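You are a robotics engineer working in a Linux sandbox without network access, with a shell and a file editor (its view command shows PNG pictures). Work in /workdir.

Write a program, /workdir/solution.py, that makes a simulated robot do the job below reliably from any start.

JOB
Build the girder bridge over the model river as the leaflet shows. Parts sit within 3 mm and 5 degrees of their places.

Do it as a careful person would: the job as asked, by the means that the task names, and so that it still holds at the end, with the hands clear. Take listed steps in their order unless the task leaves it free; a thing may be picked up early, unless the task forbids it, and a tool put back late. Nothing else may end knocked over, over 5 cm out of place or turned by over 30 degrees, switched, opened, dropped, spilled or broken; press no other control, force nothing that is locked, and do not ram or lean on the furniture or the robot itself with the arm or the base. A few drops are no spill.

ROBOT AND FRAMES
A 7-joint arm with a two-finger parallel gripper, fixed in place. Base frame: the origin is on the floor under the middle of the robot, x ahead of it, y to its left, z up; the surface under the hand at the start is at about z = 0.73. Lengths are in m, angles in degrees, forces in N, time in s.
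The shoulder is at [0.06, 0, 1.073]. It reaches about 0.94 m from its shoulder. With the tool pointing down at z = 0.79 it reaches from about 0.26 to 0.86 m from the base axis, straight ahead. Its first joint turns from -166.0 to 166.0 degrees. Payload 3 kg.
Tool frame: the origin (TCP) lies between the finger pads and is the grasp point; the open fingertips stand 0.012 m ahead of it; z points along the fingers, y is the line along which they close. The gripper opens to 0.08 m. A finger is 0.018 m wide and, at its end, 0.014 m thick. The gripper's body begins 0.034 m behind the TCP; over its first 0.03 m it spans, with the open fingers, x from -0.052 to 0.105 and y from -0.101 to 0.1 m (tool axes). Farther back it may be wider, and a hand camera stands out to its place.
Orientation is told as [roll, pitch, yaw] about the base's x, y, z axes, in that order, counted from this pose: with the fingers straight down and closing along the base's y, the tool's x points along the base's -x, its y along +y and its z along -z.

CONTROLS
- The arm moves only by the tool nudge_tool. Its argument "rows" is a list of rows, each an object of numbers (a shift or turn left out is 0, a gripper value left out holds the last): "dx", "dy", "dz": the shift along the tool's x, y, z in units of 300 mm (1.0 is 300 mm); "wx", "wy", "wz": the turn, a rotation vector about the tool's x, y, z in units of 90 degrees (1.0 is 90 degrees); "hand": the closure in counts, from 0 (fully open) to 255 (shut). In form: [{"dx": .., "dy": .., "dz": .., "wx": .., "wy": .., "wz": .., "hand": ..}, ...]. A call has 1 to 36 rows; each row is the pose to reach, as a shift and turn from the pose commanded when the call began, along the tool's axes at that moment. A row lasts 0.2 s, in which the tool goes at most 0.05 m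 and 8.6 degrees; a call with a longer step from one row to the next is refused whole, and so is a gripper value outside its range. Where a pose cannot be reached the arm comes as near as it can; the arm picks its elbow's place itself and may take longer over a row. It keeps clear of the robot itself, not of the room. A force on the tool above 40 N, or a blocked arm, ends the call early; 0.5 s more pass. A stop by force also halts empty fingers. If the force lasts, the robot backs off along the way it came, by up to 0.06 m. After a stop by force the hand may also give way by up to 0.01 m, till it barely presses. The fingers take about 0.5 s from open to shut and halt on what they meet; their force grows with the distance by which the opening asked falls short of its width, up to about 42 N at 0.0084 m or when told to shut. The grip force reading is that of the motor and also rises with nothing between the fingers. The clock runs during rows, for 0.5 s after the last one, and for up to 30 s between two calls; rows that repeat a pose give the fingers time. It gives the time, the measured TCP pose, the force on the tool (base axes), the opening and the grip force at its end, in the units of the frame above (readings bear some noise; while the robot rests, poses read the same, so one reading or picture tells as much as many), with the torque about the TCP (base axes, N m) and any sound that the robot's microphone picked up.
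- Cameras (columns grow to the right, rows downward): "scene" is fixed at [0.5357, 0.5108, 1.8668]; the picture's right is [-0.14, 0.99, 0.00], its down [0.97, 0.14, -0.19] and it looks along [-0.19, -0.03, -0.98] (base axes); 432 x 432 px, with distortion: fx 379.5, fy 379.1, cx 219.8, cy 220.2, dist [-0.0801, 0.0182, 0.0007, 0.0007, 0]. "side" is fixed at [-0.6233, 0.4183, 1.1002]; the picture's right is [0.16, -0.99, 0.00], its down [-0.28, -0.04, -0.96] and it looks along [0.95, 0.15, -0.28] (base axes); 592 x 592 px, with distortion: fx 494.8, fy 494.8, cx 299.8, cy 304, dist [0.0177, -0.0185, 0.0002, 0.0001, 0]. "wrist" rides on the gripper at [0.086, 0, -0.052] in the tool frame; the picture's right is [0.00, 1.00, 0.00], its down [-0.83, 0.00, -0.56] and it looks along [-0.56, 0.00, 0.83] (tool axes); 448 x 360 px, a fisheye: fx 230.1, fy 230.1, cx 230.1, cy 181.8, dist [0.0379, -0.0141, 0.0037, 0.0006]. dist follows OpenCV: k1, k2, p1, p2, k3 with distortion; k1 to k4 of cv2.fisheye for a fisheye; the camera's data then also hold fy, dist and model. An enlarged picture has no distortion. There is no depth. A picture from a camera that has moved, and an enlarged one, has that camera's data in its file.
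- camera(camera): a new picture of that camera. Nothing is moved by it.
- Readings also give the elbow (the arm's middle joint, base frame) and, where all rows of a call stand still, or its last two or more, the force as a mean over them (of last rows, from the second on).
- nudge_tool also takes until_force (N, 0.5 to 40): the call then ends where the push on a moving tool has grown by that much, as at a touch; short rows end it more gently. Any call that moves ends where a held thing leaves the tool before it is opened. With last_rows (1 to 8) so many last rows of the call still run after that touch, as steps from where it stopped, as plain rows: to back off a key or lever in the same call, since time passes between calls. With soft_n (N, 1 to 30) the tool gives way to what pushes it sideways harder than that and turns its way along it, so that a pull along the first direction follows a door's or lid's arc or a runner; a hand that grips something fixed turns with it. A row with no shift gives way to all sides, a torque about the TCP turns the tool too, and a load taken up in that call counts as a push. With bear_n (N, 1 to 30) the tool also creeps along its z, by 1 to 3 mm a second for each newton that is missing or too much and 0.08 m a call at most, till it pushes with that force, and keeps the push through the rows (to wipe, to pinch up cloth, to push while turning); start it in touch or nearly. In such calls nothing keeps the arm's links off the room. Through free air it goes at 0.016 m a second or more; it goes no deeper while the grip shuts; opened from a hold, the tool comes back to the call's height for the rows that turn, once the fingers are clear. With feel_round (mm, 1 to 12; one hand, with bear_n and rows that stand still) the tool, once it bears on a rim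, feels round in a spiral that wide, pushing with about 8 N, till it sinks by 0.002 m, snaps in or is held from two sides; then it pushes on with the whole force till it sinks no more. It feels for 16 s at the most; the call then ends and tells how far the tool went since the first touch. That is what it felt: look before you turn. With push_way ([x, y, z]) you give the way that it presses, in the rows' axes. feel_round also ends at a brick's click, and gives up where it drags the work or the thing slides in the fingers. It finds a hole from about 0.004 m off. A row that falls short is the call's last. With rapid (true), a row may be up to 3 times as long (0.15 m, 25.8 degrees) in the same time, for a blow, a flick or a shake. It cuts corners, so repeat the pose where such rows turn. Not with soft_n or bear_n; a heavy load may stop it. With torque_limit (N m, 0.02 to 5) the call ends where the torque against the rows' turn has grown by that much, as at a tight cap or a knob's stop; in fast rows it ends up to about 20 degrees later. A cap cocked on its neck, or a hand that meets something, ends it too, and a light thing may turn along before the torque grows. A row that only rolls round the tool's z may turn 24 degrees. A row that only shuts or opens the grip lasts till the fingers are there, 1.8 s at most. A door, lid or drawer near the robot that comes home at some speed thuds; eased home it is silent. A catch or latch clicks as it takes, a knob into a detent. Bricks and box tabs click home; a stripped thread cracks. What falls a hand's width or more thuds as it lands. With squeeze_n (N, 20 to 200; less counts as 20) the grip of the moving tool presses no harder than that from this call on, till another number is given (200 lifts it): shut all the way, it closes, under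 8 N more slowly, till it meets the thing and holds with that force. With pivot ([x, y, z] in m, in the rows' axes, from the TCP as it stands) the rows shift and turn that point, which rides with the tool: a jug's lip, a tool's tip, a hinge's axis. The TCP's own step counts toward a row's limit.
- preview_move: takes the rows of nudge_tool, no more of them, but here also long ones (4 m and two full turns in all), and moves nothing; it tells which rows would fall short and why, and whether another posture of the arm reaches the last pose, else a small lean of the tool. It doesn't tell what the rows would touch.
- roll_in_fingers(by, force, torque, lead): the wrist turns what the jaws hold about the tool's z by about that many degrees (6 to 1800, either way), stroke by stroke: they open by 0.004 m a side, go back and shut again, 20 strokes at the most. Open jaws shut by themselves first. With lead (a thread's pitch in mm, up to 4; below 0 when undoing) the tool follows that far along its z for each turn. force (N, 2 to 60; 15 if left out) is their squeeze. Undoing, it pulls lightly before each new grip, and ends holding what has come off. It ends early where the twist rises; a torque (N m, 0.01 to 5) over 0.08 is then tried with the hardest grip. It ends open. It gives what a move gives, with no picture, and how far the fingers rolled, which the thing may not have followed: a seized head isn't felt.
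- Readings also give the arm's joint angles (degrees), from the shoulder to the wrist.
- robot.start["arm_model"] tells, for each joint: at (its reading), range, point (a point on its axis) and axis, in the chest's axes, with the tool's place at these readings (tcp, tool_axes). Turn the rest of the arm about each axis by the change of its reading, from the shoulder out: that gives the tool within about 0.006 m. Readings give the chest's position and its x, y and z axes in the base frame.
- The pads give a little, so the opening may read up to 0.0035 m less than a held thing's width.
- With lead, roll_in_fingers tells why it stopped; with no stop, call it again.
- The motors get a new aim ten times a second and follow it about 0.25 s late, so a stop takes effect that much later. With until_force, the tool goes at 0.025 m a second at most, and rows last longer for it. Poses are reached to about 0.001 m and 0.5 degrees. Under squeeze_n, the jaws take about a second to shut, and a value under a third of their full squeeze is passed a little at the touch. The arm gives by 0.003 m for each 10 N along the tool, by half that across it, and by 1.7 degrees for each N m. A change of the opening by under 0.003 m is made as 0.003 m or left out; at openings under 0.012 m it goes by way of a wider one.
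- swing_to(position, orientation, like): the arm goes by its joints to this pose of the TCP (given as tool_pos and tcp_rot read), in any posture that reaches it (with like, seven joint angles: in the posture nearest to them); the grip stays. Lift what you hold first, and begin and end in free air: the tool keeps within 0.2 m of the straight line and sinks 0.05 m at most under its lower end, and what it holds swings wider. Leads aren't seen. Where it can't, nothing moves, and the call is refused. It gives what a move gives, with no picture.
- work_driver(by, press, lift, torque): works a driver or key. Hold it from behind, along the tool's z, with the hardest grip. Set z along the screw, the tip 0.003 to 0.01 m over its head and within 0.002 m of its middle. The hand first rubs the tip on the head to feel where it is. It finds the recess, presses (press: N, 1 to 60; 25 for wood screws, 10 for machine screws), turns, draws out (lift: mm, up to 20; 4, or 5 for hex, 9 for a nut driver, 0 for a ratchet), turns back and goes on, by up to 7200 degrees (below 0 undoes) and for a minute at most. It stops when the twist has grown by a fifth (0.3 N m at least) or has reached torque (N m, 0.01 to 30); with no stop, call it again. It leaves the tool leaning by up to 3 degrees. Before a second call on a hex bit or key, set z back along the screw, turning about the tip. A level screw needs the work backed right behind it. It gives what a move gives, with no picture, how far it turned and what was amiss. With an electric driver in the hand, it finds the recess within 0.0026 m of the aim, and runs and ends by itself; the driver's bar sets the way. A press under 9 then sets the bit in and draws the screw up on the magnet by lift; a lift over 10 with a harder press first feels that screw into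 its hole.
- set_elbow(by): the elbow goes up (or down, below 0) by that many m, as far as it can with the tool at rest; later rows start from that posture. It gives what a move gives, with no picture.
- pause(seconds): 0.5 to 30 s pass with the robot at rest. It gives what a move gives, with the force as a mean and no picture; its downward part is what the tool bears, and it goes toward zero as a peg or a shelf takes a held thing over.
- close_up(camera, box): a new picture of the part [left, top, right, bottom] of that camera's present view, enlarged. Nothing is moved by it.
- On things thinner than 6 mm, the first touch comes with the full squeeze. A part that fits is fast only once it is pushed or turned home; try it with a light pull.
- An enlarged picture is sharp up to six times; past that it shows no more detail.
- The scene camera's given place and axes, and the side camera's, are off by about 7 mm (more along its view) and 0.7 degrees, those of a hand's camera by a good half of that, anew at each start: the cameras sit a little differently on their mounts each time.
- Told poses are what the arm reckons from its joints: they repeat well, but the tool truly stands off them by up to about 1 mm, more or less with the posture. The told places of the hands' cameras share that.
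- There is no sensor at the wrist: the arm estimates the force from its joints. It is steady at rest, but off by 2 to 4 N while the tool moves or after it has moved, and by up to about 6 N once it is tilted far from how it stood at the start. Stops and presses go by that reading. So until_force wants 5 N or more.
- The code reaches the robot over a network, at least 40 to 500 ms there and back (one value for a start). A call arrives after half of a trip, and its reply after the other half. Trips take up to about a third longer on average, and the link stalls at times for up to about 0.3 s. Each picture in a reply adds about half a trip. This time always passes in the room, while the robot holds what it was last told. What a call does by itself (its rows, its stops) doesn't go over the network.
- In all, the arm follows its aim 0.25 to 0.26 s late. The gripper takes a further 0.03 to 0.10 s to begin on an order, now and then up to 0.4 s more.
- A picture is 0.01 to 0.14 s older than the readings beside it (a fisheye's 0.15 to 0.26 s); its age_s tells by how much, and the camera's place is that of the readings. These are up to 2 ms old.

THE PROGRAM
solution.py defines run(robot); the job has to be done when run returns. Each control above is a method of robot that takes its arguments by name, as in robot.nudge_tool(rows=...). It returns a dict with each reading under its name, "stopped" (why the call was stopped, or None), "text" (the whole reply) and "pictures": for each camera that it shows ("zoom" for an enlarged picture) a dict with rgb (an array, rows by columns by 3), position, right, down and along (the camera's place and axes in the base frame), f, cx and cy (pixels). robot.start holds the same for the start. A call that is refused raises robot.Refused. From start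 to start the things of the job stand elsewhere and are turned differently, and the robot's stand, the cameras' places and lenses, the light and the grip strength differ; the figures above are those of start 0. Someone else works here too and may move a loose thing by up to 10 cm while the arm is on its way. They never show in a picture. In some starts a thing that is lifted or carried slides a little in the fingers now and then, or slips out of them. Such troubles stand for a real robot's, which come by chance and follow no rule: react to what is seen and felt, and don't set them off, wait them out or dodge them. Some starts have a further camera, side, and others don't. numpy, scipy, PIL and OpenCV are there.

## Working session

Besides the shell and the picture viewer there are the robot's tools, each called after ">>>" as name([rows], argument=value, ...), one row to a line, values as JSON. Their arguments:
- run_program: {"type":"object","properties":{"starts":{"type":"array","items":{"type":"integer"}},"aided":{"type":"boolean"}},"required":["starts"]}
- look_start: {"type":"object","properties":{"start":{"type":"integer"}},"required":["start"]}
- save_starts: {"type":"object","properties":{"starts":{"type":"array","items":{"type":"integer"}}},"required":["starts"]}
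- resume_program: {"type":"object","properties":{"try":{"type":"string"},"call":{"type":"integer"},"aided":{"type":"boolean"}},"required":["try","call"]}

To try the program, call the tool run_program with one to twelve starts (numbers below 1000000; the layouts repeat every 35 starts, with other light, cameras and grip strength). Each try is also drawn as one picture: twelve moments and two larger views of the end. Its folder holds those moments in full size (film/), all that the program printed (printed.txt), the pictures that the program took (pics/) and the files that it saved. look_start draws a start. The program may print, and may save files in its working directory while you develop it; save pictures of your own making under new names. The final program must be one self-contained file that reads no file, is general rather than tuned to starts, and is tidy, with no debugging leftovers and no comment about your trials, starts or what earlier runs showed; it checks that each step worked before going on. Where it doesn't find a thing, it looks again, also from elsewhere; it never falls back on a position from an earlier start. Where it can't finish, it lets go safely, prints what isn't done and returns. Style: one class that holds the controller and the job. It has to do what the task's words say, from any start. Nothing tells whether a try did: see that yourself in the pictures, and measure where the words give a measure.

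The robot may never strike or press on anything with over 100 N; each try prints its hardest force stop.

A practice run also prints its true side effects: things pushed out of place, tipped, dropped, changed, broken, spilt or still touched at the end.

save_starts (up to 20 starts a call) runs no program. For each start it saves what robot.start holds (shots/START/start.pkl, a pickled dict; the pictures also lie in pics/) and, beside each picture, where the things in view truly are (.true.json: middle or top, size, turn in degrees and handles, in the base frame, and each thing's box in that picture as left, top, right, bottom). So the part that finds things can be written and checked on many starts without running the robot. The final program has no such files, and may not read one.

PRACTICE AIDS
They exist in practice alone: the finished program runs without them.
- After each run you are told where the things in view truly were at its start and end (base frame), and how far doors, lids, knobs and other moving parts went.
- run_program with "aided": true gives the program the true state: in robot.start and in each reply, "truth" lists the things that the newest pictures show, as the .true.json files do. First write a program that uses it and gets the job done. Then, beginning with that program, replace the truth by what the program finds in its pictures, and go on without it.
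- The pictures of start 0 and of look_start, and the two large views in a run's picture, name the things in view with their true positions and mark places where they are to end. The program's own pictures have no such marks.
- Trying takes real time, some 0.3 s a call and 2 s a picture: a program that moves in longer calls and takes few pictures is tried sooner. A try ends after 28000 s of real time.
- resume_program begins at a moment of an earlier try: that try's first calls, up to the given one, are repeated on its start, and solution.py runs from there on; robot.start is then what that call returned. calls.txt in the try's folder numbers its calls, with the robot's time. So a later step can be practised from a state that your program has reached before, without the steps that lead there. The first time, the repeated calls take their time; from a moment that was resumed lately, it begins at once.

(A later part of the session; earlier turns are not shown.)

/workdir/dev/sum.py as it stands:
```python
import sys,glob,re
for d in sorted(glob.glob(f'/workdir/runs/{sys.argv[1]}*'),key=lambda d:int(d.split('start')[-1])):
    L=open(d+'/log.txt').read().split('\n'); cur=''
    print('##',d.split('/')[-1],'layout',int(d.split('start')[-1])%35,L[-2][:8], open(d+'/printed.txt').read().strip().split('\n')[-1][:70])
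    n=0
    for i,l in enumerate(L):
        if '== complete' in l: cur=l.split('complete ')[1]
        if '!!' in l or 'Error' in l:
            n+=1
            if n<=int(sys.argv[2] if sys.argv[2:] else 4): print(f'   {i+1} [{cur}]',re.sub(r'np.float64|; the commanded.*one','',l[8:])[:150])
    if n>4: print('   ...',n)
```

```bash
cd /workdir; python dev/sum.py 047 12; n=$(grep -n 'DROP' runs/047_start1092/log.txt | sed -n 2p | cut -d: -f1); tail -n +$n runs/047_start1092/log.txt | grep -v ' pic \|  base \| misfit ' | cut -c9-190 | head -90
```

```text
## 047_start1092 layout 7 [ 1021]  Not built in: girder, cross beam, cross beam, cross beam, cross beam, 
   172 [girder 4] !! build_in drop girder []
   284 [girder 5] !! build_in drop girder []
   335 [girder 5] !! approach the girder is not where it was [0.03, 0.05, 0.03, 0.03, 0.03, 0.03, 0.03, 0.02]
   417 [girder 5] !! go the arm fell short of its aim []
   447 [girder 5] !! go the arm fell short of its aim []
   464 [girder 5] !! go the arm fell short of its aim []
   480 [girder 5] !! go the arm fell short of its aim []
   ... 7
## 047_start1094 layout 9 [ 1797]  The bridge is built.
   172 [girder 4] !! build_in drop girder []
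   230 [girder 5] !! build_in drop girder []
   334 [girder 5] !! approach the girder is not where it was [0.19, 0.18, 0.25, 0.19, 0.18, 0.21, 0.19, 0.22]
   346 [girder 5] !! approach there is no way to grip the girder []
   414 [girder 5] !! approach there is no way to grip the girder []
   649 [cross beam 9] !! go the cross beam has slipped from the fingers []
   747 [railing 11] !! build_in drop railing []
   866 [railing 12] !! build_in drop railing []
   ... 8
## 047_start1108 layout 23 [ 1440]  Not built in: girder, cross beam, cross beam, cross beam, cross beam, 
   113 [cap 2] !! pick the fingers met something beside the cap []
   197 [girder 4] !! build_in drop girder []
   335 [girder 5] !! build_in drop girder []
   439 [girder 5] !! approach the girder is not where it was [0.21, 0.27, 0.19, 0.22, 0.21, 0.22, 0.24, 0.23]
   463 [girder 5] !! pick the fingers did not close on the girder []
   500 [girder 5] !! go the girder has slipped from the fingers []
   536 [girder 5] !! pick the fingers met something beside the girder []
   572 [girder 5] !! pick the fingers met something beside the girder []
   ... 8
## 047_start1109 layout 24 [ 1572]  Not built in: girder, cross beam, cross beam, cross beam, cross beam, 
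   106 [cap 2] !! pick the fingers met something beside the cap []
   185 [girder 4] !! build_in drop girder []
   272 [girder 5] !! build_in drop girder []
   332 [girder 5] !! pick the fingers did not close on the girder []
   355 [girder 5] !! go the arm fell short of its aim []
   407 [girder 5] !! go the arm fell short of its aim []
   447 [girder 5] !! go the arm fell short of its aim []
   487 [girder 5] !! go the arm fell short of its aim []
   ... 8
** DROP girder 8 19
!! build_in drop girder []
== recover 5
  #226 nudge 2 [] t=386.8 [654.1 403.2 846.9] [-0.7, 8.9, 89.1] e [0.7 -0.3 0.1 0 0.2 -0.2] F [-1 -1 1] w 22.7 q [49 13 78 -20 60 -43] 
  #227 nudge 4 [] t=388.5 [653.1 403.4 913.5] [-0.7, 8.9, 89.1] e [0.4 -0.2 -0.1 0 0.2 -0.2] F [0 1 3] w 22.7 q [43 14 78 -19 66 -44] 
== rescan 5
  #229 nudge 12 [] t=392.1 [619.3 379.8 994] [-0.1, -1.2, 34.1] e [0.3 -0.4 0.1 0.1 0 -0.1] F [0 0 2] w 80.0 q [26 9 95 -5 58 3] 
  #232 nudge 18 [] t=396.8 [610.8 446.1 990.6] [0.1, 21.4, 134.2] e [0.1 0.3 0.2 0 0.4 -0.1] F [-2 0 3] w 80.0 q [34 18 84 -34 68 -74] 
  #235 nudge 17 [] t=401.4 [468.2 428.8 993.8] [0.3, -1.3, 46.5] e [1.4 -1 0.2 -0.1 -0.1 0] F [0 0 3] w 80.0 q [12 17 116 -4 51 3] 
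  #238 nudge 10 [] t=404.5 [510.8 519.1 989.8] [-0.3, 21.4, 76.5] e [0.7 0.3 1 0.2 0.2 -0.1] F [-3 2 2] w 80.0 q [46 17 61 -20 95 -19] 
  loose girder [564.3 295.2 738.5][88.2 2.9 106.4] 0.64
== complete girder 5
  plan 18.20 grasp [-14 13.4 22][-90 0 150] open 46.0 berth
  #242 nudge 13 [] t=431.7 [625.6 325.3 840.2] [26.0, 20.6, 106.1] e [0.8 -0.5 0.9 0 -0.1 -0.4] F [-4 -1 4] w 46.0 q [57 16 63 -22 93 -60] 
  #244 nudge 9 [] t=434.4 [578.6 317 820.8] [-2.5, 33.0, 105.1] e [0.6 -0.2 0.5 0.1 -0.1 0] F [-2 0 2] w 46.0 q [38 10 103 -44 61 -38] 
  locate girder 1.0 [0.7 0.5 -0.2 0.3 0.1 0.3] [563.9 295.8 739][88.4 2.6 106.5] m=0.63/0.28 n=763
  #246 nudge 2 [] t=436.2 [580.5 311.8 790.9] [-2.4, 33.0, 105.6] e [0.8 0.4 0.9 0.3 0.2 0] F [-2 0 2] w 46.0 q [41 9 102 -46 58 -37] 
  #247 nudge 5 ['until'] t=438.7 [588.8 289.4 752.7] [-1.9, 32.8, 105.8] e [0.7 0.5 1.5 0.2 0.3 -0.2] F [-4 0 2] w 46.0 q [45 7 102 -48 54 -36] 
  #248 nudge 2 ['squee'] t=440.0 [589.2 289.8 753.2] [-2.0, 32.8, 105.8] e [0.7 0 0.9 0.3 0.3 -0.2] F [-3 1 2] w 30.8 q [45 7 102 -48 54 -36] 
  #249 nudge 4 [] t=441.5 [588.5 290 775.6] [-2.0, 32.8, 105.8] e [0.6 0 0.3 0.3 0.3 -0.2] F [-1 0 2] w 30.8 q [42 8 103 -47 56 -37] 
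== set_down 5
  #250 nudge 24 [] t=447.1 [298.3 671 971.7] [-31.5, -49.0, 20.7] e [1.9 -1.6 0.3 -0.2 -0.3 -0.3] F [-1 2 0] w 30.8 q [43 6 77 -58 84 98] 
  #251 nudge 5 [] t=449.1 [246.2 675.6 973.8] [-0.2, -59.7, -12.5] e [0.5 -1.7 0.1 -0.3 0 0] F [0 2 2] w 30.8 q [43 -24 83 -44 74 118] 
  hold [0 -0.1 0.4 -0.4 0.4 0] m=0.81/0.16 n=294
  #253 nudge 12 ['until'] t=455.2 [244 673.6 857.4] [-0.5, -60.2, -12.2] e [0.6 -2.3 0 -0.3 0 -0.1] F [-1 2 0] w 30.8 q [59 -38 82 -30 64 119] 
  hold [0 -0.1 -0.3 -0.2 -0.3 0] m=0.83/0.17 n=307
  #255 nudge 2 ['until'] t=457.2 [244.4 675 844.5] [-0.5, -60.0, -12.2] e [1.1 -1.5 0 -0.4 -0.2 -0.1] F [0 1 -1] w 30.8 q [61 -37 81 -29 63 119] 
  #256 nudge 1 ['until'] t=458.6 [244.4 674.1 839.2] [-0.8, -59.8, -12.0] e [-2.6 -1.6 -2.2 -0.4 -0.1 -0.3] F [1 1 1] w 30.8 q [62 -39 81 -28 63 119] stopped in row 1: the force on t
  #257 nudge 2 [] t=459.8 [244.9 673.9 839.1] [-0.7, -59.8, -12.5] e [-0.2 -0.1 0.5 0.3 0 0.3] F [1 1 1] w 50.8 q [62 -39 80 -27 63 119] 
  #258 nudge 5 [] t=461.6 [197.9 684.5 866.8] [-0.8, -59.8, -12.0] e [-0.1 0 0.5 0.3 0 0.3] F [1 0 2] w 50.8 q [62 -41 78 -23 68 116] 
  STOOD? girder believed tilt 0.1 [258.8 675 853.2] [([0.514, 0.436, 0.815], 0), ([0.428, 0.664, 0.749], 120)]
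== complete girder 5
  plan 11.64 grasp [98 0 32.6][180 -50 180] open 20.0 berth
  #262 nudge 15 [] t=467.8 [209.2 635.3 1018] [-27.7, -27.8, 77.7] e [0 0 -0.2 0.1 0.2 0.3] F [0 2 2] w 19.8 q [16 -33 117 -43 32 44] 
  #263 set_e 0 ['by'] t=468.7 [209.2 635.3 1017.9] [-27.7, -27.8, 77.7] e [0 0 0 0 0 0] F [0 2 2] w 19.8 q [16 -33 117 -43 32 44] 
  #265 nudge 9 [] t=471.6 [249.1 627.8 993.4] [-0.6, -39.5, 78.2] e [-0.1 -0.2 0.5 0.3 0.2 -0.3] F [1 1 1] w 19.8 q [15 13 128 6 -3 -11] 
  locate girder 0.0 [-19.1 0.4 -1.1 0.1 1.2 -1.2] [262.6 694.6 834][41.9 -88.1 36] m=0.03/-0.04 n=818
  locate girder 0.0 [0.6 0.8 -0.8 0.5 -1.3 -0.8] [255.3 656.6 835.6][-170.2 -87.2 68.6] m=0.02/-0.02 n=474
!! approach the girder is not where it was [0.03, 0.05, 0.03, 0.03, 0.03, 0.03, 0.03, 0.02]
== recover 5
  #267 nudge 2 [] t=473.6 [249.1 627.8 993.4] [0.1, -39.5, 77.8] e [-0.1 -0.2 0.5 -0.1 0.2 0] F [0 2 1] w 26.8 q [15 15 128 6 -3 -12] 
  #268 nudge 1 [] t=474.4 [249.1 627.8 993.5] [0.1, -39.5, 77.8] e [-0.2 -0.2 0.4 -0.1 0.2 0] F [0 1 2] w 26.8 q [15 15 128 6 -3 -12] 
== rescan 5
  #270 nudge 10 [] t=477.9 [251.6 654 994.3] [-0.6, -1.1, 73.6] e [-0.2 -0.3 0.6 0.4 0.1 0] F [-2 2 2] w 79.6 q [27 1 93 -1 59 1] 
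  #273 nudge 18 [] t=482.6 [201.6 700 990.7] [0.3, 21.0, 173.7] e [-0.4 0 0.5 -0.3 0.2 -0.1] F [1 1 1] w 79.6 q [35 12 82 -30 67 -77] 
  loose girder [439.6 678.4 756.3][111.4 2.9 -35.4] 0.56
== complete girder 5
  plan 20.11 grasp [28 13.4 21.3][-90 0 150] open 44.6 berth
  #277 nudge 24 [] t=517.2 [418.1 651.7 872.4] [4.0, 10.7, 15.7] e [-0.2 0.9 -0.2 0.1 -0.2 0.1] F [0 4 2] w 44.6 q [52 -4 68 14 66 37] 
  #278 nudge 8 [] t=519.5 [478.3 634.1 839.4] [-5.8, 19.8, -28.4] e [-0.2 0.3 -1.4 0.3 -0.2 0] F [-1 1 2] w 44.6 q [64 -6 50 24 76 71] 
  #280 nudge 9 [] t=522.2 [455.5 600.5 831.7] [25.4, 30.5, -22.9] e [-0.2 1.2 -0.8 0.1 -0.2 -0.3] F [1 2 1] w 44.6 q [44 8 95 56 36 35] 
  locate girder 1.0 [0 3 0.8 8.1 -0.1 -0.6] [438.5 676.8 758.8][119.6 3.5 -35.2] m=0.74/0.34 n=820
  plan 13.84 grasp [0 2.1 20.4][60 0 0] open 44.0 clear
  #284 nudge 24 [] t=535.2 [412.1 620.5 832.2] [-22.8, -15.7, 126.6] e [0.4 -1.2 -0.1 0.2 0.2 -0.5] F [1 0 2] w 44.6 q [41 8 108 4 5 -69] 
  #285 nudge 5 [] t=536.8 [405.5 624.5 833.4] [-27.3, -3.4, 144.6] e [-0.1 -0.4 -0.4 0 0.3 -0.2] F [0 2 1] w 44.6 q [40 2 108 -7 4 -77] 
  #287 nudge 8 [] t=539.4 [430.6 660.8 817.6] [0.2, -3.7, 144.8] e [0.2 -0.5 -0.3 0 0 -0.1] F [0 2 2] w 44.6 q [56 7 69 -2 54 -84] 
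  locate girder 1.0 [0.7 0.2 0.2 1.2 -0.2 -0.1] [438.9 676.2 758.8][120.8 3.8 -35.3] m=0.71/0.31 n=743
  #289 nudge 2 [] t=541.1 [429.9 659.8 795.6] [-0.9, -3.5, 144.9] e [0 -0.8 -0.7 -0.1 0.1 -0.2] F [-2 1 3] w 44.6 q [58 7 71 -3 51 -84] 
  #290 nudge 5 ['until'] t=543.5 [428.3 661.1 749.6] [-0.9, -3.5, 144.9] e [0.8 -0.6 -0.1 -0.1 0.2 -0.2] F [-1 0 3] w 44.6 q [63 7 68 -4 48 -84] 
  #291 nudge 2 ['squee'] t=545.0 [428.1 661 751.1] [-0.9, -3.6, 144.9] e [0.6 -0.4 -1.6 -0.1 0.1 -0.2] F [-1 0 6] w 6.0 q [63 7 68 -3 48 -84] 
  #292 nudge 4 [] t=546.4 [427.9 661.1 772.4] [-0.9, -3.5, 144.9] e [0.5 -0.8 -0.9 -0.1 0.2 -0.2] F [0 1 2] w 6.0 q [61 7 69 -4 49 -84] 
== set_down 5
  #293 nudge 14 [] t=550.0 [140.6 646.8 787.5] [0.3, 0.1, -162.4] e [0.5 0.3 0.6 0.1 0 0] F [-1 1 1] w 6.0 q [43 15 102 -17 38 -104] 
  #294 nudge 2 ['until'] t=551.6 [140.7 646.1 770.7] [0.6, 0.4, -162.1] e [0.4 0.1 -0.1 -0.1 0.3 0] F [-1 1 4] w 6.0 q [45 15 101 -18 37 -103] 
  #295 nudge 2 ['until'] t=552.7 [141.2 646 757.5] [0.3, 0.1, -162.1] e [0.8 0.1 0.5 0 0.3 0] F [-2 0 4] w 6.0 q [46 15 101 -19 36 -103] 
  #296 nudge 2 ['until'] t=554.0 [141 645.2 751.6] [0.3, 0.0, -162.1] e [0.7 0.9 -11 0.1 0.2 0] F [-2 0 4] w 6.0 q [47 15 100 -19 35 -103] stopped in row 2: the force on the tool cha
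  #297 nudge 2 [] t=555.3 [141 645.2 751.5] [0.3, 0.0, -162.1] e [0 0 0.1 0 0 0] F [-2 1 2] w 26.0 q [47 15 100 -19 35 -103] 
  #298 nudge 5 [] t=557.0 [141.3 645.9 806.9] [0.3, 0.0, -162.1] e [0.5 -0.3 -0.2 0 0 0] F [0 1 1] w 26.0 q [41 17 103 -18 40 -104] 
== rescan 5
  #300 nudge 20 [] t=561.9 [129.4 622.9 994.4] [-0.2, -1.0, 83.6] e [-0.8 -0.1 0 0.1 0.2 0] F [-1 0 3] w 79.8 q [17 3 107 -1 54 1] 
  #303 nudge 13 [] t=565.7 [191.1 688.6 989.8] [0.0, 21.2, 23.8] e [-0.8 1.2 0.6 0.1 0.3 -0.2] F [-4 1 2] w 79.8 q [42 -3 68 18 85 46] 
  loose girder [140.8 644.9 734.3][-0.4 0 18.2] 0.56
  ?? UNKNOWN railing [0.306, 0.728, 0.758] -42.0 14
== complete girder 5
  plan 0.10 grasp [0 0 30][180 0 180] open 20.0 direct
  #307 nudge 10 [] t=593.7 [168.9 609.6 841.9] [27.4, 11.8, 17.9] e [0 0.4 0.5 0.2 0 0.1] F [0 1 2] w 20.4 q [29 10 119 55 22 13] 
  #309 nudge 9 [] t=596.5 [141 645 819.5] [-0.4, -0.1, 18.4] e [-0.4 0.7 -0.2 0.2 0 -0.2] F [-1 -1 2] w 20.4 q [39 -15 103 14 40 56] 
  locate girder 1.0 [-0.5 0.8 -1.3 0.4 -0.2 -0.1] [140.1 645.5 733][0 -0.2 18] m=0.52/0.19 n=808
  locate girder 1.0 [0.1 0.1 -4.8 -0.2 0.1 0] [140 645.4 775.7][179.8 -0.3 18] m=0.79/0.29 n=565
  plan 9.84 grasp [0 0 11.1][0 30 0] open 20.0 berth
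  #313 nudge 24 [] t=621.9 [96.5 669.3 830] [17.7, 32.7, -178.5] e [0.8 -0.5 -0.3 0 -0.1 -0.4] F [-1 -1 1] w 20.4 q [52 0 76 -31 77 -68] 
  #314 nudge 4 [] t=623.4 [91.3 672.2 830.6] [28.1, 30.3, -162.3] e [0 0.1 -0.9 -0.2 -0.1 -0.1] F [0 1 2] w 20.4 q [55 1 71 -33 82 -80] 
  #316 nudge 8 [] t=625.9 [114 638.5 818.4] [0.1, 30.5, -161.5] e [0 -1 0.3 -0.1 0.1 -0.3] F [0 2 1] w 20.4 q [36 -4 110 -50 35 -67] 
  locate girder 1.0 [1 0.6 -0.3 -0.1 -0.3 0] [141.3 645.1 776.2][179.8 0.2 18] m=0.83/0.26 n=464
  #318 nudge 2 [] t=627.6 [119.6 637.9 803.5] [-0.2, 30.1, -161.7] e [0.1 -0.2 0.3 0.1 0 -0.4] F [1 3 4] w 20.4 q [37 -4 109 -51 34 -66] 
  #319 nudge 5 ['until'] t=630.0 [140.7 645.7 764.9] [-0.2, 30.1, -162.3] e [0.2 -0.3 0.1 -0.1 0 -0.1] F [0 3 0] w 20.4 q [44 -6 105 -53 31 -65] 
  #320 nudge 2 ['squee'] t=631.3 [140.6 645.6 764.9] [-0.2, 30.1, -162.2] e [0.1 -0.2 0 0 0 -0.1] F [0 2 0] w 6.0 q [44 -6 105 -53 31 -65] 
  #321 nudge 4 [] t=632.8 [140.7 646.2 787] [-0.3, 30.1, -162.3] e [0.5 -0.9 0.1 0 0 -0.1] F [0 2 0] w 6.0 q [41 -5 106 -52 32 -66] 
== set_down 5
  #322 nudge 17 [] t=637.0 [250.4 556.7 970.3] [0.1, -59.7, -162.3] e [0 -1 -0.7 0 0.2 0.1] F [-2 2 1] w 6.0 q [45 26 78 23 104 -135] 
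```

```bash
cd /workdir; sed -n '396,500p' runs/047_start1092/log.txt | grep -v ' pic \|  base \| misfit ' | cut -c9-170 | head -48; echo ......; sed -n '272,410p' runs/047_start1109/log.txt | grep -v ' pic \|  base \| misfit ' | cut -c9-170 | head -75
```

```text
  #321 nudge 4 [] t=632.8 [140.7 646.2 787] [-0.3, 30.1, -162.3] e [0.5 -0.9 0.1 0 0 -0.1] F [0 2 0] w 6.0 q [41 -5 106 -52 32 -66] 
== set_down 5
  #322 nudge 17 [] t=637.0 [250.4 556.7 970.3] [0.1, -59.7, -162.3] e [0 -1 -0.7 0 0.2 0.1] F [-2 2 1] w 6.0 q [45 26 78 23 104 -135] 
  hold [1.9 0 -0.5 0.3 -1.4 -0.3] m=0.79/0.09 n=146
  #324 nudge 10 ['until'] t=642.2 [249.2 556.2 871.7] [1.2, -58.9, -163.1] e [0.1 -0.8 -0.3 -0.2 -0.3 0.2] F [-3 1 2] w 6.0 q [52 23 79 21 96 -140] 
  hold [0.9 0 -0.5 0.1 -0.8 0] m=0.78/0.08 n=146
  #326 nudge 2 ['until'] t=643.9 [248.4 555.6 860.8] [0.6, -57.2, -162.7] e [-0.2 -0.7 -0.1 0 0.1 0.1] F [-1 0 2] w 6.0 q [52 23 81 20 93 -140] 
  #327 nudge 2 ['until'] t=645.5 [249.3 556.3 853.6] [0.9, -58.0, -162.9] e [-2.3 -0.9 -2.4 0 -0.3 0.2] F [-2 1 2] w 6.0 q [54 23 79 20 94 -140] stopped in row 2:
  #328 nudge 2 [] t=646.8 [249.3 556.3 853.6] [0.9, -58.0, -162.9] e [0 0 0 0 0 0] F [-2 2 2] w 26.0 q [54 23 79 20 94 -140] 
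  #329 nudge 5 [] t=648.4 [292.9 570.3 883.1] [0.9, -58.0, -162.9] e [-0.8 0.3 0.5 0 0 0] F [-2 0 1] w 26.0 q [58 22 66 18 103 -138] 
  STOOD? girder believed tilt 0.1 [244.2 554.4 852.1] [([0.514, 0.436, 0.815], 0), ([0.246, 0.555, 0.853], 90)]
== complete girder 5
  plan 7.87 grasp [14 0 32.9][-170 -30 0] open 20.0 direct
  #333 nudge 24 [] t=655.0 [186 585 986.7] [-18.1, 24.8, 70.4] e [1.1 1.2 0.7 0.3 -0.3 0.2] F [-4 0 2] w 20.0 q [31 -7 86 -10 91 9] 
  #334 nudge 15 [] t=658.7 [169 584.6 884.2] [-35.8, -47.2, 14.9] e [1.2 -0.1 -0.2 -0.3 -0.1 0.1] F [1 0 3] w 20.0 q [44 -26 94 -30 80 105] 
  #336 nudge 9 [] t=660.8 [177.6 560.2 881.4] [-19.6, -53.5, 17.2] e [-1.6 14.8 -5.2 9.6 5.9 -1.3] F [0 2 2] w 20.0 q [34 -35 116 -46 56 118] 
  #337 nudge 4 [] t=661.6 [177.7 560.3 881.2] [-19.7, -53.5, 17.2] e [-4.3 30.5 -7.3 19.7 11.8 -2.6] F [0 2 2] w 20.0 q [34 -35 116 -46 56 118] 
!! go the arm fell short of its aim []
== recover 5
  #338 nudge 2 [] t=662.7 [177.6 560.2 881.2] [-19.0, -53.8, 16.6] e [-4.2 30.4 -7.4 19.5 11.6 -2.2] F [0 1 2] w 27.0 q [34 -35 116 -46 56 119] 
  #339 nudge 5 [] t=664.4 [177.2 576.5 964.9] [-19.0, -53.7, 16.6] e [-12 46.9 10.4 19.5 11.7 -2.2] F [0 2 2] w 27.0 q [26 -36 113 -46 64 112] 
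== rescan 5
  #341 nudge 16 [] t=668.9 [246.9 635.3 994.5] [-0.2, -1.2, 73.5] e [-35.7 -22.2 29.2 -3.7 14.8 16.8] F [-1 0 3] w 80.0 q [24 -14 99 6 57 -4] 
  #344 nudge 18 [] t=673.6 [198.3 681.7 990.3] [0.3, 21.2, 173.8] e [26.3 -44.5 46.8 -19.1 -6.6 10.5] F [-1 0 1] w 80.0 q [30 -4 89 -22 63 -80] 
== rescan 5
  #347 nudge 24 [] t=688.2 [691.3 200.4 995.8] [0.0, -1.2, 17.6] e [124.9 -39 -34.5 10.5 11.8 16.5] F [-1 0 2] w 80.0 q [27 -35 98 18 59 -11] 
  #348 nudge 2 [] t=689.2 [691.7 199 994.6] [-0.2, -0.5, 17.7] e [125.9 -39.3 -33.8 10.4 12 16.5] F [0 -1 3] w 80.0 q [28 -35 97 18 60 -11] 
  #349 set_e 0 ['by'] t=690.4 [691.7 199.1 994.5] [-0.2, -0.6, 17.7] e [0 0 0 0 0 0] F [-2 -1 2] w 80.0 q [26 -26 98 13 59 -8] 
  #352 nudge 18 [] t=695.2 [700.9 264.9 990.3] [0.1, 21.0, 117.5] e [0.3 0.9 0.2 -0.1 0 0.1] F [-2 0 2] w 80.0 q [31 -14 90 -16 61 -83] 
== rescan 5
  #355 nudge 21 [] t=708.7 [231.2 534.4 991.3] [-0.4, -1.3, 40.3] e [-1 0.6 0.3 0.2 -0.1 0.1] F [-2 0 3] w 80.0 q [7 5 122 -2 50 34] 
  #356 nudge 2 [] t=709.8 [232.3 533.9 993.8] [0.0, -1.0, 40.3] e [-1.5 0.3 1 -0.1 -0.2 0] F [-1 1 2] w 80.0 q [7 5 122 -2 50 33] 
  #359 nudge 9 [] t=712.7 [283.2 617.1 990.6] [-0.1, 21.1, 70.1] e [-1.2 -0.5 0.1 0.1 -0.2 0] F [0 -1 0] w 80.0 q [38 2 72 -1 91 0] 
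  loose railing [302 723.8 785][165.7 0.5 137.5] 0.37
  ?? UNKNOWN railing [0.306, 0.728, 0.758] -42.0 14
== complete girder 5
  plan 7.99 grasp [14 0 32.9][-170 -30 0] open 20.0 direct
  #363 nudge 18 [] t=738.9 [170.4 583.8 885.9] [-35.8, -48.1, 15.2] e [-0.5 1.5 0.7 0 -0.1 0.2] F [0 0 3] w 19.5 q [42 -18 94 -36 82 109] 
  #365 nudge 9 [] t=741.0 [178.6 560 881.8] [-18.8, -53.9, 16.7] e [-2.7 16.5 -3.7 9.9 5.9 -0.5] F [1 1 1] w 19.5 q [34 -36 117 -46 56 119] 
  #366 nudge 4 [] t=741.9 [178.9 559.9 881.7] [-19.0, -53.9, 16.7] e [-5.3 32.4 -5.6 20 11.8 -1.3] F [1 1 1] w 19.5 q [34 -36 117 -46 56 119] 
!! go the arm fell short of its aim []
== recover 5
  #367 nudge 2 [] t=743.2 [178.9 559.9 881.8] [-18.9, -53.9, 16.7] e [-5.4 32.4 -5.6 19.9 11.8 -1.3] F [1 1 1] w 26.5 q [34 -36 117 -46 56 119] 
  #368 nudge 5 [] t=745.0 [177.8 576.1 965] [-18.9, -53.8, 16.7] e [-13.1 48.2 11.8 19.9 11.9 -1.3] F [0 1 2] w 26.5 q [26 -37 114 -46 64 112] 
== rescan 5
  #370 nudge 13 [] t=748.9 [232.4 533.4 995.1] [0.1, -1.4, 39.9] e [-30.8 26.8 2.3 4.6 14.2 17.6] F [0 2 1] w 79.8 q [7 -27 122 3 50 30] 
  #373 nudge 10 [] t=752.0 [285.3 617.7 989.1] [-0.4, 21.3, 70.0] e [-33 -19.1 17.1 -9.3 14.7 15.1] F [-4 2 2] w 79.8 q [41 -22 71 12 92 -7] 
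  loose railing [315.5 737.8 742.2][27 -0.1 -42.3] 0.41
......
!! build_in drop girder []
== recover 5
  #216 nudge 2 [] t=429.0 [447.2 440.9 996.7] [38.3, -39.8, 159.9] e [-0.4 0.7 0 0 0 -0.1] F [-4 1 -6] w 23.0 q [55 32 54 -5 126 -116] 
  #217 nudge 1 [] t=430.1 [447.2 440.9 996.7] [38.3, -39.8, 159.9] e [-0.4 0.7 0 0 0 -0.1] F [-4 1 -6] w 23.0 q [55 32 54 -5 126 -116] 
  #218 nudge 3 [] t=431.6 [370.2 352.5 1011.4] [38.2, -39.9, 159.9] e [0.7 0.9 0.1 0.1 0 -0.1] F [-4 2 -5] w 23.0 q [28 37 98 2 110 -121] 
== rescan 5
  #220 nudge 23 [] t=437.8 [419.6 411.2 994.1] [0.2, -0.9, 48.9] e [0.4 -0.1 0 -0.3 0 -0.3] F [-2 0 -1] w 80.0 q [5 25 125 -3 49 2] 
  #223 nudge 8 [] t=441.3 [489 485.7 990.6] [-0.4, 21.1, 48.5] e [0.1 0.1 0 0.1 0.1 -0.2] F [0 -1 -3] w 80.0 q [38 22 75 -12 90 7] 
  #226 nudge 9 [] t=445.1 [524.6 354.5 994.5] [0.1, -1.1, 37.5] e [-0.1 -0.2 -0.3 0 0 -0.2] F [-1 -1 -1] w 80.0 q [11 20 117 -5 51 3] 
  #229 nudge 9 [] t=448.9 [617.4 387.7 989.9] [0.0, 20.9, 7.4] e [0.2 0.6 0.5 0 0 -0.1] F [-3 1 -3] w 80.0 q [42 15 67 0 90 28] 
  loose cross beam [278.7 524.4 737.4][-1.2 -0.3 -136.1] 0.74
  loose girder [252.7 424.8 731.5][75.3 0.2 160.1] 0.67
== complete girder 5
  plan 13.62 grasp [0 6.6 23.6][-105 0 180] open 46.1 clear
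  #233 nudge 24 [] t=485.9 [277.6 491.8 841.5] [28.4, 0.1, 160.2] e [-0.6 0.8 -0.2 -0.1 -0.1 -0.3] F [-1 -1 -2] w 46.1 q [42 42 104 -27 76 -75] 
  #234 nudge 1 [] t=487.1 [278.1 495.4 839.6] [28.0, 0.1, 160.1] e [-0.6 0.7 0.4 0.2 -0.1 -0.5] F [-2 -1 -3] w 46.1 q [42 42 104 -27 76 -75] 
  #235 set_e 0 ['by'] t=489.0 [278 495.9 840.4] [27.9, 0.1, 160.1] e [0 0 0 0 0 0] F [-1 -1 -2] w 46.1 q [33 8 105 -6 70 -89] 
  #237 nudge 8 [] t=492.2 [260.5 445.9 816.5] [0.5, 0.5, 159.7] e [0.5 0 -0.1 -0.3 0.4 0.3] F [-2 0 1] w 46.1 q [19 9 139 -8 23 -88] 
  locate girder 1.0 [-0.9 0.5 1.1 -2 -0.1 0.1] [253.8 425.4 732.2][73.2 0.1 160] m=0.67/0.35 n=847
  plan 13.48 grasp [0 4.2 22.9][-105 0 180] open 46.1 clear
  #241 nudge 8 [] t=506.0 [276.1 486.9 831.6] [26.1, -0.2, 160.2] e [-0.1 -0.1 0.1 -0.1 0.1 0.1] F [-2 -1 -2] w 46.1 q [32 10 109 -7 66 -89] 
  #243 nudge 8 [] t=509.1 [260.2 443.3 817.7] [-1.6, 0.2, 159.8] e [-0.1 0.4 -0.1 -0.3 0.3 0.2] F [-1 0 0] w 46.1 q [18 10 141 -9 20 -88] 
  locate girder 1.0 [-0.3 -0.2 -0.1 0.3 0 0] [254.1 425.2 732][73.5 0.1 159.9] m=0.67/0.35 n=855
  #245 nudge 2 [] t=511.6 [261.3 444.5 786.8] [-1.6, -0.3, 159.8] e [0 0.7 0.3 -0.2 0 0.3] F [-2 0 0] w 46.1 q [23 7 139 -9 16 -88] 
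  #246 nudge 5 ['until'] t=514.3 [262.3 445.8 742.7] [-1.4, 0.2, 159.8] e [0.4 0.5 -0.1 -0.3 0.2 0.4] F [-1 -2 2] w 46.2 q [31 4 137 -11 12 -86] 
  #247 nudge 2 ['squee'] t=515.8 [262.1 445.4 742.8] [-1.7, 0.2, 159.8] e [0.3 0.9 -0.2 0 0.2 0.4] F [-2 -2 0] w 30.6 q [30 4 137 -12 11 -86] 
  #248 nudge 4 [] t=517.5 [261.6 444.8 764.8] [-1.8, 0.2, 159.8] e [0 1 -0.2 0.1 0.2 0.4] F [1 0 -1] w 30.6 q [27 6 138 -11 14 -86] 
== set_down 5
  #249 nudge 12 [] t=520.8 [169.6 683 788.4] [-1.8, 0.1, 105.0] e [0.2 -0.3 1.6 0 0.1 0.3] F [-1 -1 -1] w 30.6 q [47 -2 92 0 40 -23] 
  #250 nudge 2 ['until'] t=522.5 [172.7 681.9 770] [-2.2, 0.4, 105.1] e [0.8 -0.8 1.6 0.1 0.4 0.1] F [-2 -1 0] w 30.6 q [49 -2 91 -1 39 -23] 
  #251 nudge 2 ['until'] t=523.9 [171.5 682.7 758.6] [-1.8, 0.2, 104.5] e [0.5 -0.4 1 -0.2 0.4 0.5] F [-1 0 -1] w 30.6 q [50 -3 91 1 38 -23] 
  #252 nudge 2 ['until'] t=525.5 [172.2 682.5 750.8] [-2.1, -0.2, 105.1] e [0.5 -0.9 -9.8 -0.2 0.1 0.3] F [-2 0 0] w 30.6 q [51 -3 91 0 37 -24] stopped in row 2: 
  #253 nudge 2 [] t=527.0 [172.4 682.5 751.1] [-2.0, -0.2, 105.1] e [0.1 -0.2 -0.3 -0.1 0 0] F [-1 0 0] w 50.4 q [51 -3 91 0 37 -24] 
  #254 nudge 5 [] t=528.9 [170 681.9 805.5] [-2.1, -0.3, 105.1] e [-0.1 0 0 -0.1 -0.1 0] F [-2 0 -2] w 50.6 q [44 -2 93 0 41 -23] 
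== rescan 5
  #256 nudge 11 [] t=532.4 [145.1 637.7 994.6] [-0.4, -0.8, 82.2] e [-0.9 1 -0.3 0.2 0.2 0.1] F [0 0 -1] w 79.5 q [20 -6 103 2 56 -1] 
  #259 nudge 13 [] t=537.0 [104.3 713.4 990.3] [0.1, 20.7, 142.3] e [-0.8 -0.2 0.3 -0.3 0 0.1] F [-2 -2 0] w 79.5 q [45 1 62 -17 86 -48] 
== complete girder 5
  plan 23.31 grasp [-28 13.4 20.8][-90 0 150] open 43.5 berth
  #263 nudge 10 [] t=571.6 [119.4 677.6 842.5] [-30.7, 29.6, 103.8] e [-0.3 0.2 -0.5 0.1 0.1 0] F [-2 -2 4] w 43.5 q [54 -12 73 -27 78 -7] 
  #265 nudge 8 [] t=574.8 [170.6 682.9 821] [-2.4, 29.9, 103.6] e [-0.5 0.4 0.2 0 0.4 0.1] F [-1 -1 0] w 43.5 q [67 -4 48 -8 93 -19] 
  locate girder 1.0 [-0.1 0.8 -1.1 2 0.1 -0.5] [150.9 678.8 742.1][89.9 0.2 105] m=0.75/0.34 n=696
  #267 nudge 2 [] t=577.1 [173.8 678.7 794.1] [0.0, 29.9, 104.8] e [-0.5 0.1 0 -0.1 0.3 0.4] F [-2 0 -1] w 43.5 q [69 -3 47 -8 92 -20] 
  #268 nudge 5 ['until'] t=579.8 [179.4 656.5 755.3] [0.0, 29.9, 105.3] e [0 0.1 -0.3 0.1 0.2 0.2] F [-2 -1 -1] w 43.5 q [66 -3 59 -9 83 -19] 
  #269 nudge 2 ['squee'] t=581.3 [179.7 656.4 755.2] [0.0, 29.9, 105.3] e [0.1 -0.1 -0.1 0.1 0.2 0.2] F [-3 -1 0] w 22.9 q [66 -3 59 -9 83 -19] 
!! pick the fingers did not close on the girder []
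== recover 5
  #270 nudge 2 [] t=582.8 [179.7 656.4 755.2] [0.0, 29.9, 105.3] e [0.1 -0.1 -0.1 0.1 0.2 0.2] F [-3 -1 0] w 29.9 q [66 -3 59 -9 83 -19] 
  #271 nudge 8 [] t=585.4 [179.7 656.7 914.5] [0.0, 29.9, 105.3] e [-0.7 0.2 -0.5 0.1 0.2 0.2] F [-2 -2 -1] w 29.9 q [51 -4 62 -8 95 -22] 
== rescan 5
  #273 nudge 10 [] t=589.2 [148.3 637.5 994.1] [0.3, -0.7, 82.3] e [-0.3 0.3 0.2 0 0.4 0.1] F [-1 1 0] w 79.5 q [20 -3 103 2 56 -1] 
  #276 nudge 13 [] t=593.8 [209.9 701.3 990.9] [0.2, 20.6, 22.3] e [0.1 0.5 0.5 0.3 -0.2 0.2] F [-2 2 -3] w 79.5 q [46 -8 61 22 88 46] 
== complete girder 5
  plan 24.52 grasp [-42 13.4 22][-90 0 150] open 46.0 berth
  #280 nudge 18 [] t=630.0 [128.2 663.2 841.8] [-29.6, 30.1, 105.7] e [-0.2 0.4 -0.2 0.1 0.3 0] F [-2 -3 3] w 45.4 q [50 -11 79 -28 75 -8] 
  #281 nudge 2 [] t=631.3 [130.4 666.1 841.9] [-29.5, 30.0, 105.7] e [-0.4 0.3 0.5 -0.1 0.4 0] F [-3 -4 3] w 45.4 q [51 -11 78 -28 75 -8] 
  #283 nudge 8 [] t=634.4 [178.8 672.7 821.8] [-1.4, 29.8, 105.9] e [0.3 -0.1 -0.2 -0.2 0.2 0.1] F [-3 -1 -2] w 45.4 q [62 -3 55 -10 90 -21] 
  locate girder 1.0 [0.1 0.3 -1.5 1.6 0 -0.3] [152.8 680 742.6][90.2 0.4 106.6] m=0.75/0.34 n=684
  #285 nudge 2 [] t=636.7 [181.2 668.1 794.1] [-0.3, 30.2, 106.5] e [-0.6 -0.1 0 0.1 0.4 0.2] F [-2 -1 -1] w 45.4 q [65 -3 55 -10 88 -21] 
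  #286 nudge 5 ['until'] t=639.4 [187.4 645.5 755.7] [0.1, 29.9, 106.7] e [-0.1 0.1 0.1 0.2 0.2 0.1] F [-2 -1 -1] w 45.4 q [63 -4 65 -8 80 -21] 
  #287 nudge 2 ['squee'] t=640.9 [187.4 645.4 755.6] [0.1, 29.9, 106.7] e [-0.1 0.2 0.2 0.2 0.2 0.1] F [-3 -1 -1] w 31.0 q [63 -4 65 -8 80 -21] 
  #288 nudge 4 [] t=642.7 [187.5 645.4 777.4] [0.1, 29.9, 106.7] e [-0.3 0.2 0.3 0.2 0.2 0.1] F [-2 -1 -2] w 31.0 q [60 -4 66 -8 81 -21] 
== set_down 5
  #289 nudge 24 [] t=646.4 [116.5 722 892.9] [-40.0, -6.0, 48.5] e [91.3 28.1 -5.3 -1.1 25.8 -67.1] F [-1 -2 1] w 31.0 q [74 -20 29 -13 102 44] 
!! go the arm fell short of its aim []
== recover 5
  #290 nudge 3 [] t=647.7 [115.9 721.9 894.4] [-39.9, -6.3, 48.2] e [92.9 27.9 12.8 -1.1 25.8 -66.7] F [-1 -2 1] w 31.0 q [74 -20 28 -13 103 44] 
== set_down 5
  #291 nudge 14 [] t=651.5 [185.7 643.9 792.5] [0.2, 29.8, 106.7] e [58 94.4 34.3 -28 35.1 -55.8] F [-2 -2 -2] w 31.0 q [58 -1 68 -10 82 -20] 
  hold [0.1 -0.1 0.1 0.1 0 -0.2] m=0.80/0.15 n=282
  #293 nudge 2 ['until'] t=654.3 [187.5 646 773.3] [-0.3, 30.2, 106.4] e [73.8 106 34.1 -27.4 35.3 -56.1] F [-3 -1 -1] w 31.0 q [61 -2 65 -11 82 -20] 
  hold [0 0 0 0 0.1 0] m=0.81/0.16 n=282
  #295 nudge 2 ['until'] t=656.8 [187.2 645.4 761.5] [-0.2, 29.4, 106.0] e [85 111.3 32.3 -27.9 35.3 -55.4] F [-2 -1 -1] w 31.0 q [61 -1 66 -11 80 -19] 
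  #296 nudge 2 ['until'] t=658.4 [187 645.7 755.5] [0.2, 29.8, 106.7] e [91.4 115.1 28.6 -27.9 35.1 -55.9] F [-2 -2 -1] w 31.0 q [63 -1 65 -11 80 -20] stopped in 
  #297 nudge 2 [] t=659.9 [187 645.7 755.5] [0.2, 29.8, 106.6] e [0 0 0 0 0 0.1] F [-2 -1 -1] w 51.0 q [63 -1 65 -11 80 -20] 
```

```bash
cd /workdir; sed -n '335,575p' runs/047_start1108/log.txt | grep -v ' pic \|  base \| misfit ' | grep -v "nudge [0-9]* \[\] t=.*w 80\.\|w 79\." | cut -c9-175 | sed 's/ e \[[^]]*\]//' | head -110
```

```text
!! build_in drop girder []
== recover 5
  #273 nudge 2 [] t=525.5 [682.2 381.5 853.6] [-2.5, 13.9, 108.6] F [0 0 0] w 22.7 q [48 6 78 -22 57 -62] 
  #274 nudge 4 [] t=527.0 [680 381.3 915] [-2.4, 13.8, 108.6] F [-1 0 0] w 22.7 q [43 7 79 -21 62 -64] 
== rescan 5
  loose girder [764.8 355 741.8][45.3 0.8 -61.3] 0.58
  loose railing [731.8 314.6 734.6][-0.7 -0.3 -49.7] 0.77
  ?? UNKNOWN railing [0.729, 0.315, 0.758] -50.0 6
== complete girder 5
  plan 15.92 grasp [-98 1 29.7][150 0 0] open 32.5 clear
  #283 nudge 12 [] t=570.0 [719.1 398.8 840.8] [11.2, -23.7, 95.6] F [0 -1 1] w 31.9 q [62 21 60 8 64 -78] 
  #285 nudge 10 [] t=572.9 [685.7 424.2 824.9] [-15.2, -0.8, 119.0] F [0 0 0] w 31.9 q [49 8 88 -13 29 -77] 
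  locate girder 1.0 [0.4 -0.3 0.1 0.9 0.2 -0.1] [764.7 354.5 741.7][46.2 1 -61.2] m=0.77/0.28 n=589
  plan 16.06 grasp [-98 1 29.7][150 0 0] open 32.5 clear
  #289 nudge 10 [] t=587.0 [717.4 398.3 841.6] [10.2, -23.9, 96.0] F [-1 -3 0] w 31.9 q [61 22 62 8 61 -78] 
  #291 nudge 10 [] t=589.9 [684 422.1 824.8] [-16.3, -0.9, 118.7] F [-1 0 2] w 31.9 q [48 8 89 -14 27 -76] 
  locate girder 1.0 [0.2 0.3 0.3 -0.1 -0.2 0.2] [764.8 354.3 742.1][46.2 0.7 -61.2] m=0.68/0.22 n=592
  #293 nudge 2 [] t=591.6 [688.5 424.1 808.4] [-16.0, -0.9, 118.6] F [0 0 2] w 31.9 q [51 7 87 -12 27 -77] 
  #294 nudge 5 ['until'] t=594.0 [698.1 431.1 764.4] [-16.1, -0.5, 119.0] F [-1 0 2] w 31.9 q [58 6 80 -13 26 -77] 
  #295 nudge 2 ['squee'] t=595.3 [699.7 432.4 766.4] [-16.4, -0.6, 119.2] F [2 2 3] w 5.9 q [58 6 80 -13 26 -77] 
  #296 nudge 4 [] t=596.8 [693.6 428 786.2] [-16.0, -0.7, 119.0] F [-1 -2 0] w 5.9 q [54 7 84 -13 26 -77] 
== set_down 5
  #297 nudge 24 [] t=602.3 [67 678.9 808.1] [-16.3, 0.4, 159.5] F [0 0 0] w 5.9 q [40 11 106 -34 22 -44] 
  #298 nudge 4 [] t=603.8 [10.9 701.7 800.4] [-16.9, 0.0, 163.1] F [1 -1 -1] w 5.9 q [45 12 100 -35 23 -42] 
  #299 nudge 3 ['until'] t=605.4 [14.8 713.2 781.3] [-16.3, 0.3, 163.1] F [0 -1 0] w 5.9 q [49 12 96 -35 24 -44] 
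  #300 nudge 2 ['until'] t=606.5 [14.1 714.1 768.7] [-16.8, 0.4, 163.1] F [0 -2 0] w 5.9 q [50 11 95 -36 23 -42] 
  #301 nudge 2 ['until'] t=608.0 [14.2 713.9 758] [-16.5, 0.4, 163.0] F [0 -1 0] w 5.9 q [52 11 94 -36 23 -42] stopped in row 2: the force o
  #302 nudge 2 [] t=609.3 [14.5 713.6 758.1] [-16.6, -0.1, 163.0] F [0 -1 1] w 26.0 q [52 11 94 -36 22 -42] 
  #303 nudge 5 [] t=611.0 [9.3 699.1 810.9] [-16.5, 0.4, 163.0] F [-1 -1 1] w 26.0 q [43 13 101 -35 25 -42] 
== rescan 5
  loose girder [117.4 701.5 742.1][92.5 -0.1 -23.8] 0.73
  ?? UNKNOWN beam [0.574, 0.228, 0.748] -49.0 0
  ?? UNKNOWN beam [0.54, 0.268, 0.748] -49.0 0
  ?? UNKNOWN railing [0.727, 0.314, 0.758] -49.0 0
  ?? UNKNOWN deck [0.677, 0.272, 0.747] -49.0 0
== complete girder 5
  plan 17.55 grasp [-14 13.4 22][90 0 30] open 46.0 berth
  #312 nudge 9 [] t=649.0 [40.1 650 842.4] [-30.8, 29.7, 155.1] F [-1 -1 1] w 45.9 q [35 6 108 -68 47 -13] 
  #314 nudge 8 [] t=651.5 [67.4 696 820.4] [-2.7, 30.3, 154.7] F [0 1 0] w 45.9 q [54 11 74 -38 72 -41] 
  locate girder 1.0 [-0.2 0 0.1 -1.5 0 -0.2] [117.2 701.5 742.1][91 0.1 -23.8] m=0.69/0.34 n=787
  #316 nudge 2 [] t=653.2 [74.1 696.8 793.9] [-0.3, 30.0, 156.0] F [0 1 -1] w 45.9 q [57 12 71 -38 72 -43] 
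  #317 nudge 5 ['until'] t=655.7 [94 687.9 754.4] [0.1, 29.9, 156.5] F [-1 0 2] w 45.9 q [60 11 73 -39 68 -42] 
  #318 nudge 2 ['squee'] t=657.4 [93.9 687.9 754.5] [0.0, 29.9, 156.5] F [-1 0 2] w 30.8 q [60 11 73 -39 68 -42] 
  #319 nudge 4 [] t=658.9 [94.1 688 776.2] [0.1, 29.9, 156.5] F [0 0 0] w 30.8 q [57 11 74 -39 69 -43] 
== set_down 5
  #320 nudge 17 [] t=663.0 [244.1 699.3 968.8] [-0.2, -60.2, 162.9] F [2 -3 3] w 30.8 q [58 51 77 19 68 -106] 
  #321 set_e 0 ['by'] t=664.7 [243.2 699 968] [-0.2, -60.2, 163.0] F [1 -3 2] w 30.8 q [46 11 75 52 80 -119] 
  hold [0.1 0.4 -0.7 0.3 -0.1 0.4] m=0.79/0.20 n=366
  #323 nudge 9 ['until'] t=669.6 [243.6 698.9 885.6] [0.0, -59.8, 163.1] F [2 -2 2] w 30.8 q [54 10 73 52 77 -124] 
  hold [-0.2 0 0.1 0.1 0.1 0] m=0.81/0.20 n=367
  #325 nudge 2 ['until'] t=671.8 [243.2 699.7 873.5] [-1.3, -60.2, 164.2] F [2 -3 3] w 30.8 q [56 10 72 52 76 -126] 
  #326 nudge 2 ['until'] t=673.1 [243.6 699.8 868] [0.0, -59.8, 163.2] F [2 -2 3] w 30.8 q [56 10 72 52 76 -125] stopped in row 2: the force
  #327 nudge 2 [] t=674.4 [243.6 699.8 867.9] [0.0, -59.8, 163.1] F [2 -2 3] w 50.7 q [56 10 72 52 76 -125] 
  #328 nudge 5 [] t=676.0 [289 685.8 895.5] [0.0, -59.8, 163.1] F [0 -1 3] w 50.7 q [56 10 68 50 82 -124] 
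  STOOD? girder believed tilt 0.3 [232.9 705.3 853.8] [([0.467, 0.468, 0.815], 0), ([0.232, 0.705, 0.853], 90)]
== complete girder 5
  plan 10.54 grasp [-98 0 32.6][180 -50 0] open 20.0 berth
  #332 nudge 22 [] t=684.1 [179.8 671.1 1018.7] [-28.2, -28.1, 73.0] F [0 -1 0] w 19.9 q [27 -48 109 -25 36 40] 
  #333 set_e 0 ['by'] t=685.2 [179.6 671.2 1018.7] [-28.2, -28.1, 73.0] F [0 0 1] w 19.9 q [24 -40 108 -32 37 44] 
  #335 nudge 9 [] t=688.1 [217 660.1 994.2] [-0.1, -39.7, 72.8] F [0 -2 3] w 19.9 q [18 -10 124 -8 -1 12] 
  locate girder 1.0 [1.1 1.2 -0.6 -0.5 -0.2 0.1] [239.9 723.6 852.6][39.4 89.4 -67.5] m=0.61/0.28 n=844
  #337 nudge 2 [] t=689.8 [220.8 664.8 986.2] [-0.2, -39.7, 73.2] F [0 -3 1] w 19.9 q [20 -8 122 -7 -2 11] 
  #338 nudge 5 ['until'] t=692.3 [229.1 694 951.4] [-0.3, -40.0, 73.6] F [-1 -3 3] w 19.9 q [28 -6 116 -7 -4 10] 
  #339 nudge 2 ['squee'] t=693.6 [229.1 693.9 951.3] [-0.3, -40.0, 73.6] F [-1 -3 3] w 5.9 q [28 -6 116 -7 -4 10] 
  #340 nudge 4 [] t=695.0 [229.2 693.6 973.3] [-0.3, -39.9, 73.6] F [-1 -2 0] w 5.9 q [25 -6 116 -7 -1 10] 
== set_down 5
  #341 nudge 24 [] t=700.6 [686.8 427.1 823.6] [-4.2, 48.4, 127.1] F [-1 2 1] w 5.9 q [63 -24 68 -31 60 -64] 
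  #342 nudge 3 [] t=701.9 [697.6 417 806.9] [0.3, 50.1, 130.6] F [-1 3 1] w 5.9 q [67 -24 62 -31 62 -67] 
  hold [0.6 0 -1.5 0.3 -0.2 -0.3] m=0.68/0.24 n=508
  #344 nudge 3 ['until'] t=704.4 [699.8 419.4 785.9] [0.3, 50.0, 130.1] F [0 1 1] w 5.9 q [71 -24 58 -31 63 -66] 
  hold [0 0 0 -0.1 0 -0.1] m=0.68/0.24 n=505
  #346 nudge 2 ['until'] t=706.6 [700.3 417.8 780.3] [0.3, 49.9, 130.0] F [0 2 1] w 5.9 q [72 -24 58 -31 63 -66] stopped in row 2: the 
  #347 nudge 2 ['until'] t=708.0 [703 422.5 781.2] [-1.4, 49.6, 128.8] F [0 2 0] w 5.9 q [72 -23 56 -31 63 -66] stopped in row 2: the 
  #348 nudge 2 [] t=709.3 [703.2 422.5 781.4] [-1.3, 49.7, 128.9] F [0 2 -1] w 26.0 q [72 -23 56 -31 63 -66] 
  #349 nudge 5 [] t=711.0 [674.9 453.4 815.4] [-1.1, 49.7, 129.1] F [0 1 1] w 26.0 q [68 -23 58 -31 67 -66] 
== complete girder 5
  plan 1.29 grasp [0 0 32.4][180 -20 0] open 20.0 direct
  #352 nudge 11 [] t=714.5 [728.1 329.5 856.2] [-28.7, 7.7, 130.2] F [0 1 1] w 19.9 q [42 6 101 -17 7 -93] 
  #354 nudge 9 [] t=717.3 [752.4 361.5 834.9] [-1.1, 19.4, 129.7] F [0 1 1] w 19.9 q [58 -3 65 -20 55 -87] 
  locate girder 0.0 [0.1 3.4 0 1 -3.7 -0.8] [769.1 349.5 750.4][1.9 -3.3 -50.7] m=0.27/0.01 n=834
  locate girder 0.0 [-1.7 -3 3.3 5.7 4.2 1.9] [768.2 353.5 785][-172.3 -7.4 -53] m=0.36/0.02 n=678
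!! approach the girder is not where it was [0.21, 0.27, 0.19, 0.22, 0.21, 0.22, 0.24, 0.23]
== recover 5
  #356 nudge 2 [] t=719.1 [752.4 361.4 835] [-1.2, 19.4, 129.7] F [0 1 1] w 26.9 q [58 -3 65 -20 55 -87] 
  #357 nudge 5 [] t=721.0 [751.8 360.3 914.4] [-1.2, 19.4, 129.7] F [0 1 0] w 26.9 q [51 -2 66 -20 60 -89] 
== rescan 5
  loose girder [773.9 353.6 756.1][90.5 -0.2 -53] 0.7
  loose track [679.1 270.7 738.8][-0.1 0.2 -49] 0.73
  loose railing [730.6 314.6 738.5][-1.8 3.4 -50] 0.58
  ?? UNKNOWN beam [0.574, 0.228, 0.748] -49.0 0
  ?? UNKNOWN beam [0.54, 0.268, 0.748] -49.0 0
== complete girder 5
  plan 21.86 grasp [-98 13.4 18][90 0 30] open 31.0 berth
  #366 nudge 10 [] t=765.4 [661.6 403.7 843.2] [-28.4, 6.4, 127.0] F [0 -1 0] w 30.8 q [41 -4 106 -17 5 -78] 
  #368 nudge 9 [] t=768.1 [682.4 444.4 820] [-0.7, 30.1, 126.7] F [-2 2 0] w 30.8 q [62 -15 63 -19 60 -74] 
  locate girder 1.0 [0.2 1 -0.2 2.5 0.1 0.3] [774.2 353.6 757.1][93 -0.5 -52.9] m=0.66/0.25 n=628
  #370 nudge 2 [] t=769.7 [683.7 438.4 807.2] [-3.4, 30.2, 125.4] F [0 2 0] w 30.8 q [61 -16 67 -20 55 -71] 
  #371 nudge 5 ['until'] t=772.2 [699.6 421.9 770] [-3.3, 30.2, 125.4] F [-2 2 6] w 31.1 q [66 -16 64 -20 53 -72] 
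  #372 nudge 2 ['squee'] t=773.5 [698.6 422.5 770.2] [-3.4, 30.6, 125.4] F [-3 1 4] w 0.0 q [66 -16 64 -21 53 -71] 
!! pick the fingers did not close on the girder []
== recover 5
  #373 nudge 8 [] t=775.7 [693.5 416.9 914] [-3.5, 30.6, 125.3] F [0 2 0] w 0.0 q [49 -16 72 -22 60 -75] 
== rescan 5
  ?? UNKNOWN girder [0.767, 0.346, 0.755] -51.0 90
  ?? UNKNOWN beam [0.574, 0.228, 0.748] -49.0 0
  ?? UNKNOWN beam [0.54, 0.268, 0.748] -49.0 0
== rescan 5
  loose cross beam [541.1 266.6 738.1][-0.6 0 41] 0.76
  loose cross beam [575 227.7 738.3][-1.2 0.3 -139] 0.78
  loose girder [782.1 358.3 755.8][90.9 0 -50.5] 0.61
```

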